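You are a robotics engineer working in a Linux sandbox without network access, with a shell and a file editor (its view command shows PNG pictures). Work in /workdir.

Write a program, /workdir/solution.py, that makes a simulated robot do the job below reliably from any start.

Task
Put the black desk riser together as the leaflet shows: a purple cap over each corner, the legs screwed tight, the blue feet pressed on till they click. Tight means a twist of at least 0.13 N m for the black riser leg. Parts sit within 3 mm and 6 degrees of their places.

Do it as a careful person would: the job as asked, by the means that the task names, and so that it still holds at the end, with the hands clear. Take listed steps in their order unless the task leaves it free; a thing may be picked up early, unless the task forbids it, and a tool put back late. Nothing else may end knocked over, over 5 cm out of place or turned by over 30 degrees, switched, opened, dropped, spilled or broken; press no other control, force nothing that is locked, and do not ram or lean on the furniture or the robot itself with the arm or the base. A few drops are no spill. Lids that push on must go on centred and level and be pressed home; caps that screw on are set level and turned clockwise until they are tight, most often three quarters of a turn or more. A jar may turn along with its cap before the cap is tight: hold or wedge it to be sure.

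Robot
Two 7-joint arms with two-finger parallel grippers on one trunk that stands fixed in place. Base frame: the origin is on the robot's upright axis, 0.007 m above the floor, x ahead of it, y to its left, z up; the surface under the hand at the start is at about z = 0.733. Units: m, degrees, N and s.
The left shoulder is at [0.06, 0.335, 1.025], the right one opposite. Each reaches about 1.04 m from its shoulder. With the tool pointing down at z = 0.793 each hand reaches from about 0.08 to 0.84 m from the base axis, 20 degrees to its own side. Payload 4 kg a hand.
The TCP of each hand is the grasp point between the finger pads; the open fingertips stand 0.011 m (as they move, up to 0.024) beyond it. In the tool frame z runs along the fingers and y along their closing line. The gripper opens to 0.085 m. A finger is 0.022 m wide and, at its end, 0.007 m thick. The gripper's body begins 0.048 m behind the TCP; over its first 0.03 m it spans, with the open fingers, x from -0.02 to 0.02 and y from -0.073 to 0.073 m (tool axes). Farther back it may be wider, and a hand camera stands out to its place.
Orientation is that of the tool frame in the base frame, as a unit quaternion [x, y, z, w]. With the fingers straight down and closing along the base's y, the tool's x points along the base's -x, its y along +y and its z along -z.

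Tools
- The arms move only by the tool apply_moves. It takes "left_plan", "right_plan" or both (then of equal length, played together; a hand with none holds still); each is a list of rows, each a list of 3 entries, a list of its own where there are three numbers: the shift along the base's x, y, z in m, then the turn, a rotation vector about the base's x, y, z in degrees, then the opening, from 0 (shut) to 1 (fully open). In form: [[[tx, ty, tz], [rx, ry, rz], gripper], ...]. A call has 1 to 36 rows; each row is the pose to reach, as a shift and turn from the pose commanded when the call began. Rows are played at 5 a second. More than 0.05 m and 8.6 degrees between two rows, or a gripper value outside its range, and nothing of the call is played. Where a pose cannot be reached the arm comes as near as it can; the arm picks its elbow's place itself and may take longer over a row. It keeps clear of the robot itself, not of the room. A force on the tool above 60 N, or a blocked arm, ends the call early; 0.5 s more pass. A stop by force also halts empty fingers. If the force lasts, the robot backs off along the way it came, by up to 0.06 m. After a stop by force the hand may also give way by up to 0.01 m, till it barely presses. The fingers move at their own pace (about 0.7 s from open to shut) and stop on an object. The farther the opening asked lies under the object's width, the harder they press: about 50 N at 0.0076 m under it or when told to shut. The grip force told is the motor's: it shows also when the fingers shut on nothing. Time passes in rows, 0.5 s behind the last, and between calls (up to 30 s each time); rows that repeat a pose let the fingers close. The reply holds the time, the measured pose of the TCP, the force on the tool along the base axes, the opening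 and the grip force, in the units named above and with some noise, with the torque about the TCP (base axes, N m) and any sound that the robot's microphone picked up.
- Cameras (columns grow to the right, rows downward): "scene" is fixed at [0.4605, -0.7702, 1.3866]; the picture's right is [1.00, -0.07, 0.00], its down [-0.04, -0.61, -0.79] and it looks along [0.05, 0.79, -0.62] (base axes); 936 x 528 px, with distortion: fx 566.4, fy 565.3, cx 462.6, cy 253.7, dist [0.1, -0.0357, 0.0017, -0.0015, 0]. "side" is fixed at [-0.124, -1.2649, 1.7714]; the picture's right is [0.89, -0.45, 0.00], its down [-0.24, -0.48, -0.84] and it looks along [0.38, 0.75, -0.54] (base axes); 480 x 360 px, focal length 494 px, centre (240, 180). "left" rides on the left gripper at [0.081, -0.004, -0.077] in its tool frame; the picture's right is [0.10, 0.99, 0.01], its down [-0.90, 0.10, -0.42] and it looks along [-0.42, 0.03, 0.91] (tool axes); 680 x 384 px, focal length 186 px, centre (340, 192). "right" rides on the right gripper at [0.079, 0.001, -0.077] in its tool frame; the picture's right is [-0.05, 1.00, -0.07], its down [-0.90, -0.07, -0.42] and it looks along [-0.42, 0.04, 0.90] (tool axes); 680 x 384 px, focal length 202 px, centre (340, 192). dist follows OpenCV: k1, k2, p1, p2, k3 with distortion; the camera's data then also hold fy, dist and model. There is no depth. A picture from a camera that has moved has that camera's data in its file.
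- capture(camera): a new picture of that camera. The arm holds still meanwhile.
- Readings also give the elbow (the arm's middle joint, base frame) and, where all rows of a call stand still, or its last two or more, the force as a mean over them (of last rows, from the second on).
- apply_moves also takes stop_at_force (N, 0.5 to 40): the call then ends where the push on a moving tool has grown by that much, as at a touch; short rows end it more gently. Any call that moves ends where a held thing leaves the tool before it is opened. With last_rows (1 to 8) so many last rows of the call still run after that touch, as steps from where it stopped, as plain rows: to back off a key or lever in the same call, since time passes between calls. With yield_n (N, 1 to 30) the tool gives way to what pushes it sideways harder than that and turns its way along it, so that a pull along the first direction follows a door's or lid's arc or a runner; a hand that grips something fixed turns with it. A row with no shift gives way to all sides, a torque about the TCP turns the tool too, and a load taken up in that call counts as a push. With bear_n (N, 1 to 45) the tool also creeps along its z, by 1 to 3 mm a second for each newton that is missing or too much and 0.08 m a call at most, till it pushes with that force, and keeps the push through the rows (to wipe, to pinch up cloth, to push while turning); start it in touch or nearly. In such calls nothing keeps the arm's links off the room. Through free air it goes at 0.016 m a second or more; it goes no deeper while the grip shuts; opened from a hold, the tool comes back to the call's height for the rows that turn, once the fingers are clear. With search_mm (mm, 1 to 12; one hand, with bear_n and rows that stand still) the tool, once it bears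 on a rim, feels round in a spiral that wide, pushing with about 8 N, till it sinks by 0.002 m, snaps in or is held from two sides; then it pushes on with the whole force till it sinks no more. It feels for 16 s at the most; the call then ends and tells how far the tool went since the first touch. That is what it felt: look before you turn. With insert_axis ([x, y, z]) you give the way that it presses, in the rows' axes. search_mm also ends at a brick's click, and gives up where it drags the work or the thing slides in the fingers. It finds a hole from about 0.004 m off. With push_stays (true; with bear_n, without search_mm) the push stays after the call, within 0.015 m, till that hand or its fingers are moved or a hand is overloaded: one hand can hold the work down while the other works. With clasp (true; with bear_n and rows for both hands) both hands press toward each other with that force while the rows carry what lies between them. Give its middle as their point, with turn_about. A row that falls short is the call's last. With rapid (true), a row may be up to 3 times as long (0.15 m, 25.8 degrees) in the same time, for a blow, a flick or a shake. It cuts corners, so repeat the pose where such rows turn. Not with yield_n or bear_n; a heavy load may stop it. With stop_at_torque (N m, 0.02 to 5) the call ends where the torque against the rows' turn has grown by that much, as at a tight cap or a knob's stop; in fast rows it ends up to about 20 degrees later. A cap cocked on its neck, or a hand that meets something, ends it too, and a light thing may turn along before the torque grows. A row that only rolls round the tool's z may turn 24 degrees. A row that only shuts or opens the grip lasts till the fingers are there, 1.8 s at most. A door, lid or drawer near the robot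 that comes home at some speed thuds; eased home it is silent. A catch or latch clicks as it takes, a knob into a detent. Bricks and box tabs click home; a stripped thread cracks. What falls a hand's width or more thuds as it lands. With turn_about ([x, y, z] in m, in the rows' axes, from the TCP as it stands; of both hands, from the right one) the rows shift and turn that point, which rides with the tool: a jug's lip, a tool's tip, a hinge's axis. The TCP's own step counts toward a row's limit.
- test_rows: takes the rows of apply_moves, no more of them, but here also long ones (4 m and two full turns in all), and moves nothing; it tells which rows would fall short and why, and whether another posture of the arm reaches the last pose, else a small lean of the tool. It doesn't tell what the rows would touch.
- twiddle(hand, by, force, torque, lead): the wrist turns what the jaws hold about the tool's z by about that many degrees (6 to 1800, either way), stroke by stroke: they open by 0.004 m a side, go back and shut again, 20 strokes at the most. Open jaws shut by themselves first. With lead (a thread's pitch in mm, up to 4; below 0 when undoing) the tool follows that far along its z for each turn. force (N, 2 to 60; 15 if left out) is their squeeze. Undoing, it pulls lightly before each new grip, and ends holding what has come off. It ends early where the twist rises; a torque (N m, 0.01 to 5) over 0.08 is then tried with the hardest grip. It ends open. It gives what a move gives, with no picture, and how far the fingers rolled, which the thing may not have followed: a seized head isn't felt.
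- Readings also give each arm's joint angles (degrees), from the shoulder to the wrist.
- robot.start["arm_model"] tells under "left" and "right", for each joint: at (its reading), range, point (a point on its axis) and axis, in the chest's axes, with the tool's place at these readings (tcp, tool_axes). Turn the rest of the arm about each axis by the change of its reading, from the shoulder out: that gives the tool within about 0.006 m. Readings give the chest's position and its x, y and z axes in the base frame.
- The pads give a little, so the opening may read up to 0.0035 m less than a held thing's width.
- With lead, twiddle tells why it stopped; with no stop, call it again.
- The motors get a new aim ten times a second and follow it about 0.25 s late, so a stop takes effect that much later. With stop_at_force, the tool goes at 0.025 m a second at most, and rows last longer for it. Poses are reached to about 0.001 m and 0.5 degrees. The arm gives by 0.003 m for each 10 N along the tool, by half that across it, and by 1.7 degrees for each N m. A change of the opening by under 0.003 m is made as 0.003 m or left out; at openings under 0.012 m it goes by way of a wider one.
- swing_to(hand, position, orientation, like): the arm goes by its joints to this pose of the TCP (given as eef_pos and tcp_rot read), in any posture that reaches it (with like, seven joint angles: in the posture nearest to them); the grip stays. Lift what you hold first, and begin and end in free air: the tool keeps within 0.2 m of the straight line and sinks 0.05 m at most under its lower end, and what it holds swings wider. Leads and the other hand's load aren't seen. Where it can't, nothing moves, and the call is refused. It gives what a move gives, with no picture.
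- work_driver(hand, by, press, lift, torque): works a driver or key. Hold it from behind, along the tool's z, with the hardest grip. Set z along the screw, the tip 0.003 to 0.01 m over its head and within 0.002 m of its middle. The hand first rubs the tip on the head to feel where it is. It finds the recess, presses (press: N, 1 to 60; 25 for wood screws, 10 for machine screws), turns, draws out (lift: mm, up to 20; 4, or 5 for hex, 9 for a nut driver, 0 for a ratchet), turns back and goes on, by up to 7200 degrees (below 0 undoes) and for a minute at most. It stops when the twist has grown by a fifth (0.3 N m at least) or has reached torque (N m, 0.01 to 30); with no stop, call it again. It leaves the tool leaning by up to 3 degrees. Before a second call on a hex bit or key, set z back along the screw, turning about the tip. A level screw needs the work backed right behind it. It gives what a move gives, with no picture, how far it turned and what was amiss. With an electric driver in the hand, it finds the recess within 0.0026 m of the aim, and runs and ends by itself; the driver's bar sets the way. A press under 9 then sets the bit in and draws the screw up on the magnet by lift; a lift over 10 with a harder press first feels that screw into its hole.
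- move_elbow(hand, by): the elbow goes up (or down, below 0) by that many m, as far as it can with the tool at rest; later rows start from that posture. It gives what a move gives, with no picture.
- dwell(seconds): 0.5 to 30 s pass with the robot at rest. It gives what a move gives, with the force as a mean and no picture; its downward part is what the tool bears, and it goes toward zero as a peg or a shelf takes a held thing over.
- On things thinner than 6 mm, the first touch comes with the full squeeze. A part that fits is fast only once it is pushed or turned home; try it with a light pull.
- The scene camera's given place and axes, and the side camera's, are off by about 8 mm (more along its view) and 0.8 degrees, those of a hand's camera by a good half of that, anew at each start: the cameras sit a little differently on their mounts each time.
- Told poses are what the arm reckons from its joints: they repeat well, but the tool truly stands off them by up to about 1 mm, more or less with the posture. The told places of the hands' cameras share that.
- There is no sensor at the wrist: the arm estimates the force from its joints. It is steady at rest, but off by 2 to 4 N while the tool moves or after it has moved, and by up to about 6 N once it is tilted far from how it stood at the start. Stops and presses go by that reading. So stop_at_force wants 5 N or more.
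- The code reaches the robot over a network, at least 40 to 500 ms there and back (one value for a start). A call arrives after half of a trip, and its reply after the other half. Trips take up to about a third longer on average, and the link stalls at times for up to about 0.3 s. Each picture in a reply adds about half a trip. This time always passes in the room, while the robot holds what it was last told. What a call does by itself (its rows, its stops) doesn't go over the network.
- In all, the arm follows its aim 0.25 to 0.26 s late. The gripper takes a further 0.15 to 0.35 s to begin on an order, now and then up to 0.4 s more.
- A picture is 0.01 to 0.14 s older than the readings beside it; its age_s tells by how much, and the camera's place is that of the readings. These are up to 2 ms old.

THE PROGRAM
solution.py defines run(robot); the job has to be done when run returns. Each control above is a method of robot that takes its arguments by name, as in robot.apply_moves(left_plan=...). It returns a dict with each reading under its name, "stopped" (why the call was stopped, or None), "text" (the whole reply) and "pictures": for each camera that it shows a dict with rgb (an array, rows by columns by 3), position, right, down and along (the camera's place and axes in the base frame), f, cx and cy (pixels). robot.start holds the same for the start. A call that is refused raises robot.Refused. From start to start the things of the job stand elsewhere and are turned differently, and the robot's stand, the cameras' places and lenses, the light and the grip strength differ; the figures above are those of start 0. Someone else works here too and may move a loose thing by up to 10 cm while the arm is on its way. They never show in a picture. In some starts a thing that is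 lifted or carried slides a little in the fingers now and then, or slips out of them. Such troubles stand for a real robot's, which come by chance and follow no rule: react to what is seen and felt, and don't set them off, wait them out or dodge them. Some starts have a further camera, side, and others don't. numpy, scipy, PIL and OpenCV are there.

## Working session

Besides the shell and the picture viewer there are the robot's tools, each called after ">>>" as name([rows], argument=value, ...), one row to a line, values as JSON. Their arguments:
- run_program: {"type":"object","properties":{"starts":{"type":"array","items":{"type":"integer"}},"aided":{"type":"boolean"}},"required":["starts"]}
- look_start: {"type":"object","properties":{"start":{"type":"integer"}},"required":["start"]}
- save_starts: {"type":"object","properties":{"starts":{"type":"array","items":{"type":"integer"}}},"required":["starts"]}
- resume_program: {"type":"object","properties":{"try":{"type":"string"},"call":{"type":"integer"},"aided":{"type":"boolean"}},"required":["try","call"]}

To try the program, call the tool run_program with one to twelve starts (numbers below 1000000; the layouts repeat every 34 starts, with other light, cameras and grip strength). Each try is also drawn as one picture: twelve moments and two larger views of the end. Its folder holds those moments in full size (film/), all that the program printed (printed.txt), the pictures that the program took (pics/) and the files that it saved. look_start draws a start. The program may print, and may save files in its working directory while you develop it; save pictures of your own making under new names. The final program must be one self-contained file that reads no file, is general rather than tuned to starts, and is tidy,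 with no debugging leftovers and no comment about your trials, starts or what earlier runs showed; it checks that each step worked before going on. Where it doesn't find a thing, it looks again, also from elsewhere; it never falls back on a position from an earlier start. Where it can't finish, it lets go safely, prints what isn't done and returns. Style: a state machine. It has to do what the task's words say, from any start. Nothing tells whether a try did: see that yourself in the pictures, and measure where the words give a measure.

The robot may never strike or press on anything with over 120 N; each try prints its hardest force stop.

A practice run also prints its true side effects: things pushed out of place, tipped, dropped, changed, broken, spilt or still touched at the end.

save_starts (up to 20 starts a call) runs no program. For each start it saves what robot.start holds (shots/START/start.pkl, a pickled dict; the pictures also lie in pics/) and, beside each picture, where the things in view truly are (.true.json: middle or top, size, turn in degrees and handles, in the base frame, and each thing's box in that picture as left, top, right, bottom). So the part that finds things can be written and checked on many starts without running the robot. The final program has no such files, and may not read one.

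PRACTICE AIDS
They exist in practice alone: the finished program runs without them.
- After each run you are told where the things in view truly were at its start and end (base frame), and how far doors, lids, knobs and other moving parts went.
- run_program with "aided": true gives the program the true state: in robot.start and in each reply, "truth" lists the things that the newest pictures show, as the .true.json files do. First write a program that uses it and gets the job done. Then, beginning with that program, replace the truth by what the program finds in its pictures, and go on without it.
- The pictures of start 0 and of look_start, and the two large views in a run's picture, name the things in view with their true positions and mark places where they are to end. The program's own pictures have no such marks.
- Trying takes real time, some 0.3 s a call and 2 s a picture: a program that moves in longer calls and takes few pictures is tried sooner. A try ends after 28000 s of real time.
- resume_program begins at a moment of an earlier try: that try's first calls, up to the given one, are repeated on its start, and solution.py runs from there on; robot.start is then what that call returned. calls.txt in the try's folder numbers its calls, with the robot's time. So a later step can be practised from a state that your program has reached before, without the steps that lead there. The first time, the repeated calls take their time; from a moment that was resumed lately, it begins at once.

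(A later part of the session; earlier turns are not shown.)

```bash
cd /workdir && cat src/f_planner.py src/g_job.py
```

```text
# ------------------------------------------------------------------------------------- planning

YAWS = np.arange(0, 360, 15)
PITCHES = np.arange(-130, 131, 10)
JAW_PLAY = 0.014
HOVER = {CAP: 0.035, LEG: 0.055, FOOT: 0.035}
MOST_ROLL = 0.27  # the sine of the closing line's greatest slope round a lying part
RELAY_COST = 4.0


def hand_boxes(opening, closed):
    """Boxes (least and greatest corner, tool frame) round the hand as it shuts from an opening."""
    tip, inner, outer = fingertip(closed), closed / 2, opening / 2
    fingers = np.array([[(-0.011, inner, tip - 0.012), (0.011, outer + 0.0075, tip)],
                        [(-0.011, inner, tip - 0.04), (0.011, outer + 0.016, tip - 0.012)]])
    body = [[(-0.02, -outer - 0.032, -0.05), (0.02, outer + 0.032, tip - 0.04)],
            [(-0.02, -0.07, -0.085), (0.02, 0.07, -0.048)],
            [(-0.055, -0.04, -0.125), (0.09, 0.04, -0.074)],
            [(0.04, -0.03, -0.125), (0.102, 0.03, -0.082)],
            [(-0.047, -0.047, -0.17), (0.075, 0.047, -0.125)],
            [(-0.048, -0.055, -0.36), (0.048, 0.055, -0.17)]]
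    return np.vstack([fingers, np.sort(fingers * (1, -1, 1), axis=1), body])


def box_corners(boxes):
    return np.array([corner for box in boxes for corner in itertools.product(*box.T)])


def clearance(frames, boxes, points):
    """For each of a stack of frames, the least distance between its boxes and some points."""
    reach = norm(box_corners(boxes), axis=1).max() + 0.03
    low, high = frames[:, :3, 3].min(0) - reach, frames[:, :3, 3].max(0) + reach
    low[2] = carry(frames, box_corners(boxes))[..., 2].min() - 0.03
    local = np.float32(carry(inv(frames), points[np.all((points > low) & (points < high), 1)]))
    gaps = [norm(local - np.clip(local, *box), axis=2).min(1, initial=0.03)
            for box in np.float32(boxes)]
    return np.min(gaps, axis=0)


@dataclass
class Plan:
    """How one arm takes a part to a corner, or to a resting place on the top."""
    cost: float
    arm: Arm
    pick: np.ndarray  # the tool's pose in the part's axes
    place: np.ndarray  # the part's pose at the end, in the top's axes
    corner: int | None


class Planner:
    """Chooses hands, grasps and paths."""

    def __init__(self, world, arms):
        self.world, self.arms = world, arms
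        places = np.vstack([world.obstacles()] + [arm.shoulder for arm in arms])
        self.known_area = Hull(places, places[:, :2])

    def width(self, kind):
        return 2 * RADIUS[kind] * self.world.size

    def grasp(self, kind, pitch, yaw, standing=True):
        """The tool's pose in a part's axes, pitched about the closing line.

        The fingers go as deep as the part's plate, or the ground that it lies on, lets them.
        """
        size = self.world.size
        cos, sin = np.abs([np.cos(np.radians(pitch)), np.sin(np.radians(pitch))])
        if standing:
            depth = 0.014 if kind == LEG else 0.006
            lowest = {CAP: PLATE + 2, LEG: LEG_LENGTH - 31, FOOT: 12}[kind] * size
            height = lowest + depth * cos + 0.011 * sin
        else:
            dip = min(abs(np.sin(np.radians(yaw))), MOST_ROLL) * (RADIUS[kind] * size + JAW_PLAY)
            depth = min(0.008, (RADIUS[kind] * size - 0.002 - 0.011 * cos - dip) / max(sin, 0.6))
            height = {LEG: 90, FOOT: 15}[kind] * size
            height = height if abs(pitch) <= 90 else HEIGHT[kind] * size - height
        return tool_pose((0, 0, height), yaw, pitch) @ rise(depth - fingertip(self.width(kind)))

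    def obstacles(self, arm, ignored=None):
        other = self.arms[self.arms[0] is arm]
        parked = prism(rectangle(-0.06, 0.11, -0.075, 0.075), *np.arange(-0.36, 0.03, 0.03))
        return np.vstack([self.world.obstacles(ignored), carry(other.home, parked)])

    def costs(self, arm, kind, tools, usable=True, ignored=None):
        """The cost of having the hand round a part at each of an array of tool poses."""
        lean = 180 - tilt(tools)
        cost = (lean / 35) ** 2 + (arm.strain(tools) + arm.strain(rise(HOVER[kind]) @ tools)) / 2
        usable = usable & np.isfinite(cost) & (lean < 62)
        if usable.any():
            boxes = hand_boxes(self.width(kind) + JAW_PLAY, self.width(kind))
            body = carry(tools[usable], box_corners(boxes[5:]))
            gap = clearance(tools[usable], boxes, self.obstacles(arm, ignored))
            gap = np.minimum(gap, body[..., 2].min(1) - self.world.table - 0.018)
            beyond = self.known_area.distance(body[..., :2]).max(1)
            cost[usable] += (np.where(gap < 0.0015, np.inf, np.maximum(2.5 - gap / 0.005, 0) ** 2)
                             + np.maximum((beyond - 0.07) / 0.025, 0) ** 2)
        return np.where(usable, cost, np.inf)

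    def plan(self, part, corners, active):
        """The best next move for a part that is to end at one of some corners, or None."""
        kind, world = part.kind, self.world
        standing = kind == CAP or tilt(part.pose) < 45
        grasps = np.array([[self.grasp(kind, pitch, yaw, standing) for yaw in YAWS]
                           for pitch in PITCHES])

        def options(frame):
            """Costs by arm, pitch and yaw of holding the part at a pose."""
            tools, usable, extra = frame @ grasps, True, 0
            if kind == CAP:
                usable, extra = np.abs(PITCHES)[:, None] <= 30, (PITCHES[:, None] / 30) ** 2
            elif lies(frame):
                roll = np.abs(tools[..., 2, 1])
                usable, extra = roll < (MOST_ROLL if frame is part.pose else 0.1), 8 * roll
            return np.array([self.costs(arm, kind, tools, usable, part.pose) + extra
                             for arm in self.arms])

        def link(start, end, any_spin):
            """The least cost from one pose to another, with its arm, pitch, yaw and end yaw."""
            total = start[..., :, None] + end[..., None, :]
            if not any_spin:
                total = total + np.where(np.eye(len(YAWS)), 0, np.inf)
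            return total.min(), np.unravel_index(total.argmin(), total.shape)

        def plan_for(cost, choice, frame, corner):
            arm, pitch, yaw, end_yaw = choice
            place = inv(world.top) @ frame @ spin(YAWS[end_yaw] - YAWS[yaw])
            return Plan(cost, self.arms[arm], grasps[pitch, yaw], place, corner)

        source = options(part.pose)
        source[int(self.arms[0] is active)] += 0.3
        for closing_line in part.blocked:
            source += 10 * ((part.pose @ grasps)[..., :3, 1] @ closing_line) ** 8
        seats = {corner: options(world.seat(corner, kind)) for corner in corners}
        for seat in seats.values():  # the awkward corners are served while there is a choice
            seat -= 1.2 * min(seat.min(), 5)
        plans = [plan_for(*link(source, seat, kind != CAP), world.seat(corner, kind), corner)
                 for corner, seat in seats.items()]
        if min(plan.cost for plan in plans) > source.min() + RELAY_COST - 1:
            for frame in self.resting_places(part):
                rest = options(frame)
                for turn in range(0, len(YAWS), 2) if kind == CAP else [0]:
                    turned = np.roll(rest, -turn, axis=2)
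                    onward = min(link(turned, seat, kind != CAP)[0] for seat in seats.values())
                    cost, choice = link(source, turned, kind != CAP)
                    risk = RELAY_COST * (2 if kind == LEG or lies(frame) else 1)
                    plans.append(plan_for(cost + onward + risk, choice,
                                          frame @ spin(YAWS[turn]), None))
        best = min(plans, key=lambda plan: plan.cost)
        return best if np.isfinite(best.cost) else None

    def resting_places(self, part):
        """Free poses on the top where a part can be put down to be gripped anew."""
        world, kind = self.world, part.kind
        others = [other.pose for other in world.loose if other is not part]
        spots = [world.top @ pose(np.array([x, y, 0]) * world.size)
                 for x, y in [(0, -50), (-45, -45), (45, -45), (0, 10)]]
        spots = [spot for spot in spots if all(apart(spot, other) > 0.08 for other in others)]
        places = [spot @ rise(SKIRT * world.size * (kind == CAP)) for spot in spots]
        if kind != CAP and tilt(part.pose) > 45:
            on_side = (pose((0, 0, RADIUS[kind] * world.size), (0, -90, 0))
                       @ rise(-HEIGHT[kind] / 2 * world.size))
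            places += [spot @ spin(yaw) @ on_side for spot in spots[-1:] for yaw in YAWS[::2]]
        return places

    def stroke(self, leg):
        """The arm and the row of tool poses, clockwise round a leg, that turn it fastest."""
        options = []
        for arm, pitch in itertools.product(self.arms, range(0, 60, 10)):
            outward = heading(leg[:3, 3] - arm.shoulder)
            tools = np.array([pose(leg[:3, 3]) @ self.grasp(LEG, pitch, outward + yaw)
                              for yaw in range(112, -113, -8)])
            good = (self.costs(arm, LEG, tools) < 8) & (arm.posture(tools)[0] < 0.712)
            for usable, run in itertools.groupby(zip(good, tools), key=lambda pair: pair[0]):
                run = [tool for _, tool in run]
                if usable and len(run) > 3:
                    options.append((len(run) - pitch / 3 - arm.strain(run[0]), arm, run))
        if not options:
            raise Trouble("no hand can turn the leg")
        return max(options, key=lambda option: option[0])[1:]

    def is_clear(self, arm, tools, load):
        """Whether the hand, with its load (kind, pose in the tool frame), has room to pass."""
        tools, points = np.array(tools), self.obstacles(arm)
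        width = float(arm.read("width"))
        bodies = [(tools, hand_boxes(max(width, arm.opening), min(width, 0.04)))]
        if load:
            corners = self.world.part_points(load[0])
            bodies.append((tools @ load[1], np.array([[corners.min(0), corners.max(0)]])))
        return all(clearance(frames, boxes, points).min() > 0.016
                   and carry(frames, box_corners(boxes))[..., 2].min() > self.world.table + 0.045
                   for frames, boxes in bodies)

    def crossing(self, arm, start, goal, load=None):
        """The lowest level route from over one pose to over another that is clear."""
        for height in max(start[2, 3], goal[2, 3]) + np.arange(0, 0.36, 0.02):
            route = arm.route(*(rise(height - end[2, 3]) @ end for end in (start, goal)))
            if self.is_clear(arm, route, load):
                return route
        raise Trouble("there is no clear way for the hand")


# -------------------------------------------------------------------------------------- the job

ORDER = (CAP, LEG, FOOT)
RECOGNISED = 0.5  # the least quality of a fit that counts as having seen the thing
TIGHT = 0.13
MOST_TROUBLES = 25


class Job:
    """The state machine: each state is a method that returns the next state."""

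    def __init__(self, robot):
        self.robot = robot
        self.arms = [Arm(robot, name) for name in ("left", "right")]
        self.world = self.planner = None
        self.part = self.plan = None
        self.views = []
        self.held = None  # the part's pose in the tool frame while it is gripped
        self.troubles = self.searches = self.attempts = 0

    def run(self):
        state = self.find_top
        while state:
            try:
                state = state()
            except (Trouble, self.robot.Refused) as trouble:
                print(f"{state.__name__}: {trouble}")
                self.troubles += 1
                state = self.recover if self.troubles < MOST_TROUBLES else self.finish

    # ---- moving and looking

    def use(self, arm):
        """Makes an arm the working one; the other waits at home."""
        if arm is not self.arm:
            self.travel(self.arm.home)
            self.arm = arm

    def travel(self, goal, above=False):
        """Goes up, across and down to a pose, or stays above it where that is not clear."""
        arm = self.arm
        arm.aim = arm.pose
        if self.planner is None:
            return arm.follow(arm.route(arm.aim, goal))
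        load = None if self.held is None else (self.part.kind, self.held)
        if above:
            goal = self.planner.crossing(arm, goal, goal, load)[0]
        across = self.planner.crossing(arm, arm.aim, goal, load)
        arm.follow(arm.route(arm.aim, across[0]), across, arm.route(across[-1], goal))

    def look_from(self, place, yaw=0, lean=20):
        """A picture with the TCP at or over a place; yaw counts from the line to the shoulder."""
        self.travel(tool_pose(place, heading(place - self.arm.shoulder) + yaw, lean), above=True)
        return self.arm.look()

    def overview(self, top, variant=0):
        """Pictures of the working arm's half of the table; each variant looks from elsewhere."""
        outward, back = -self.arm.side * top[:3, 0], top[:3, 1]
        shift = 0.05 * circle(1, 5)[2 * variant % 5] * (variant > 0)
        self.arm.opening = FULL_OPENING
        return [self.look_from(top[:3, 3] + (out + shift[0]) * outward + (depth + shift[1]) * back
                               + (0.28 - 0.05 * (variant % 2)) * UP, 0, lean)
                for out, depth, lean in [(0.3, -0.15, 22), (0.28, 0.05, 28), (0.08, 0.02, 35),
                                         (0.05, -0.17, 15)]]

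    def calibration_views(self, top):
        """Pictures of the top with the working hand turned and leaning in many ways."""
        toward = unit((self.arm.shoulder - top[:3, 3]) * (1, 1, 0))
        return [self.look_from(top[:3, 3] + back * toward + height * UP, yaw, lean)
                for back, height, yaw, lean in [(0.06, 0.2, -100, 0), (0.06, 0.19, -65, 25),
                                                (0.03, 0.16, 0, 25), (0.06, 0.19, 65, 25),
                                                (0.06, 0.2, 100, 0)]]

    def track_top(self, view):
        """Follows the top, which may have shifted, in a close picture."""
        world, shape = self.world, self.world.riser_shape()

        def covers(seen):
            held = self.held is not None
            return placed(world.shapes[self.part.kind], seen.tool @ self.held) if held else []

        spread = [0.004, 0.004, 0.0003, 0, 0, 2]
        top, share = max((fit_pose([view], shape, world.top, spread, reaches, covers=covers)
                          for reaches in ([3, 2, 1.5, 1.5], [12, 8, 5, 3, 2, 1.5])),
                         key=lambda fit: fit[1])
        if share < 0.35:
            raise Trouble("the top is not where it was")
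        top[2, 3] = world.top[2, 3] + 0.5 * (top[2, 3] - world.top[2, 3])
        world.top = top

    def take_stock(self, views):
        """Lists the loose parts that the pictures show."""
        world = self.world
        world.loose = []
        for kind in (LEG, CAP, FOOT):
            if self.open_corners(kind):
                found = world.find_parts(views, kind)[:len(self.open_corners(kind))]
                world.loose += [part for part in found if part.quality > RECOGNISED - 0.1]

    def open_corners(self, kind):
        return [corner for corner, kinds in enumerate(self.world.mounted) if kind not in kinds]

    def check_grip(self):
        if abs(self.arm.read("width") - self.planner.width(self.part.kind)) > 0.0045:
            raise Trouble(f"the {self.part.kind} is not between the fingers")

    def gap(self):
        """How high the held part is over the place where it is to end."""
        return (self.arm.pose @ self.held)[2, 3] - (self.world.top @ self.plan.place)[2, 3]

    def let_go(self):
        """Takes the load off the hand, opens it a little and lifts it off the part."""
        arm, kind = self.arm, self.part.kind
        arm.shift((arm.pose[2, 3] - arm.aim[2, 3]) * UP)
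        arm.grip(self.planner.width(kind) + JAW_PLAY)
        self.held = None
        arm.shift(HOVER[kind] * UP)

    # ---- states: finding things

    def find_top(self):
        """Brings the arms home, finds the top and tunes both cameras on it."""
        views = [arm.look() for arm in self.arms]
        for arm in self.arms:
            arm.swing_home()
        lookouts = list(itertools.product([0.42, 0.54], self.arms))
        while True:
            fits = [fit_top([view], spot_top(view), MM, [10, 8, 5, 3, 2, 2]) for view in views[-2:]]
            top, size, _, share = max(fits, key=lambda fit: fit[3])
            if share > 0.65:
                break
            if not lookouts:
                print("The riser's top is nowhere to be seen.")
                return self.finish
            ahead, arm = lookouts.pop(0)
            self.use(arm)
            views.append(self.look_from(np.array([ahead, 0.13 * arm.side, 1.08]), 0, 30))
        for arm in self.arms[::-1]:
            self.use(arm)
            views += self.overview(top) + self.calibration_views(top)
        for reaches in ([12, 10, 8, 5], [3, 2, 1.5, 1.5]):
            top, size, errors, share = fit_top(views, top, size, reaches)
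            for mount, error in errors:
                mount.error = error
        if share < 0.6:
            raise Trouble("the pictures of the top do not agree")
        self.world = World(top, size)
        self.world.find_leaflet(views)
        self.take_stock(views)
        self.planner = Planner(self.world, self.arms)
        return self.choose if len(self.world.loose) == len(ORDER) * len(STUDS) else self.search

    def search(self):
        """Looks over the whole table again."""
        self.searches += 1
        views = []
        for arm in sorted(self.arms, key=lambda arm: arm is not self.arm):
            self.use(arm)
            views += self.overview(self.world.top, self.searches)
        self.take_stock(views)
        return self.choose

    def choose(self):
        """Picks the next part: all caps come before the legs, and all legs before the feet."""
        kind = next((kind for kind in ORDER if self.open_corners(kind)), None)
        if kind is None:
            return self.finish
        parts = [part for part in self.world.loose if part.kind == kind]
        if not parts:
            return self.search if self.searches < 5 else self.finish
        self.part = min(parts, key=lambda part: part.failures
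                        + norm(part.pose[:3, 3] - self.arm.shoulder))
        return self.inspect

    def inspect(self):
        """Measures the part from close by and plans its move."""
        part, world = self.part, self.world
        middle = world.middle(part.kind, part.pose)
        self.use(min(self.arms, key=lambda arm: norm(middle - arm.shoulder)
                     - 0.15 * (arm is self.arm)))
        self.arm.opening = 0.07
        outward = unit((middle - self.arm.shoulder) * (1, 1, 0))
        over = middle - 0.025 * outward + (0.13 if part.kind == LEG else 0.085) * UP
        places = sorted((over + side * np.cross(UP, outward) for side in (-0.06, 0.06)),
                        key=lambda place: norm(place - self.arm.aim[:3, 3]))
        self.views = [self.look_from(place, 0, 15) for place in places]
        seen = world.recognise(self.views, part.kind, middle)
        if seen.quality < RECOGNISED:
            return self.lose_part
        if part.kind != CAP and lies(seen.pose):
            self.views += [self.look_from(over - 0.03 * outward + end * seen.pose[:3, 2], 0, 15)
                           for end in (-0.09, 0.09)]
            seen = world.refine(self.views, part.kind, seen.pose)
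        part.pose = world.right_way_round(self.views, seen)
        if part.kind != CAP and lies(part.pose):
            part.pose = part.pose @ spin(heading(part.pose[2, :2]))
        self.plan = self.planner.plan(part, self.open_corners(part.kind), self.arm)
        if self.plan is None:
            raise Trouble(f"no hand can take the {part.kind}")
        return self.approach

    def lose_part(self):
        print(f"A {self.part.kind} is not where it was.")
        self.world.loose.remove(self.part)
        return self.search if self.searches < 5 else self.choose

    # ---- states: moving a part

    def approach(self):
        """Hovers over the part, makes sure that it is still there and lowers the open hand."""
        part, plan, world = self.part, self.plan, self.world
        self.use(plan.arm)
        arm = self.arm
        arm.opening = self.planner.width(part.kind) + JAW_PLAY
        closing_line = (part.pose @ plan.pick)[:3, 1]
        away = HOVER[part.kind] * unit(UP - closing_line * closing_line[2])
        self.travel(pose(away) @ part.pose @ plan.pick)
        view = arm.look()
        now = world.refine([view], part.kind, part.pose, rough=False)
        if now.quality < RECOGNISED - 0.1 or apart(now.pose, part.pose) > 0.005:
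            return self.lose_part
        part.pose = world.refine(self.views + [view], part.kind, part.pose, rough=False).pose
        arm.settle(pose(away) @ part.pose @ plan.pick)
        arm.shift(-away, step=0.005, stop_at_force=7)
        if apart(arm.pose, part.pose @ plan.pick) > 0.003:
            part.blocked.append(closing_line)
            raise Trouble(f"something is in the way beside the {part.kind}")
        return self.pick_up

    def pick_up(self):
        arm, part = self.arm, self.part
        arm.grip(0)
        self.check_grip()
        self.held = inv(arm.pose) @ part.pose
        self.world.loose.remove(part)
        arm.shift(HOVER[part.kind] * UP, step=0.012)
        self.check_grip()
        self.attempts = 0
        return self.carry

    def carry(self):
        self.travel(rise(HOVER[CAP]) @ self.world.top @ self.plan.place @ inv(self.held))
        self.check_grip()
        return self.align

    def align(self):
        """Measures the held part and the top in one picture and brings the two in line."""
        arm, kind, world = self.arm, self.part.kind, self.world
        view = arm.look()
        self.held, share = world.fit_held(view, kind, self.held)
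        self.track_top(view)
        arm.settle(rise(0.026 if kind == FOOT else 0.02) @ world.top @ self.plan.place
                   @ inv(self.held))
        return self.set_down if self.plan.corner is None else self.insert

    def set_down(self):
        """Rests the part on the top, to be gripped anew."""
        self.arm.shift(-(self.gap() + 0.003) * UP, step=0.003, stop_at_force=5)
        self.part.pose = self.arm.pose @ self.held
        self.part.blocked = []
        self.world.loose.append(self.part)
        self.let_go()
        return self.inspect

    def insert(self):
        """Lowers the part onto its stud or leg and feels whether it went all the way."""
        arm, kind = self.arm, self.part.kind
        allowed = {CAP: 0.003, LEG: 0.0063, FOOT: 0.008}[kind]
        arm.shift(-(self.gap() + 0.004) * UP, step=0.003, stop_at_force=6)
        if self.gap() > allowed:
            self.attempts += 1
            arm.shift((HOVER[CAP] - self.gap()) * UP)
            self.check_grip()
            if self.attempts > 4:
                raise Trouble(f"the {kind} does not go on")
            return self.align
        return {CAP: self.release, LEG: self.screw, FOOT: self.press}[kind]

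    def screw(self):
        """Turns the leg clockwise, stroke by stroke, until the twist shows that it is tight."""
        arm, world, width = self.arm, self.world, self.planner.width(LEG)
        leg = pose((arm.pose @ self.held)[:3, 3])
        self.part.pose = leg
        turner, stroke = self.planner.stroke(leg)
        world.loose.append(self.part)
        self.let_go()
        self.use(turner)
        arm = turner
        arm.opening = width + JAW_PLAY
        self.travel(rise(HOVER[LEG]) @ stroke[0])
        self.track_top(arm.look())
        shift = pose((world.seat(self.plan.corner, LEG)[:3, 3] - leg[:3, 3]) * (1, 1, 0))
        stroke = [shift @ tool for tool in stroke]
        arm.settle(rise(HOVER[LEG]) @ stroke[0])
        arm.shift(-HOVER[LEG] * UP, step=0.005, stop_at_force=7)
        arm.aim = stroke[0]
        if tilt(stroke[0]) > 179:
            stroke = stroke[::2]
        DEV_SCREW(self, arm, stroke, width)
        world.loose.remove(self.part)
        return self.release

    def press(self):
        """Presses the foot down until it clicks."""
        for _ in range(8):
            self.arm.shift(-0.003 * UP, rest=2)
            if "heard" in self.arm.reply["text"]:
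                return self.release
        raise Trouble("the foot does not click")

    def release(self):
        self.let_go()
        return self.check

    def check(self):
        """Looks whether the part sits in its place."""
        world, kind, corner = self.world, self.part.kind, self.plan.corner
        view = self.arm.look()
        world.mounted[corner].append(kind)
        self.track_top(view)
        self.searches = 0
        return self.choose

    # ---- states: trouble and the end

    def recover(self):
        return self.finish

    def finish(self):
        self.travel(self.arm.home)
        for kind in ORDER:
            if self.open_corners(kind):
                print(f"Not done: {len(self.open_corners(kind))} corner(s) without a {kind}.")


def run(robot):
    Job(robot).run()
```

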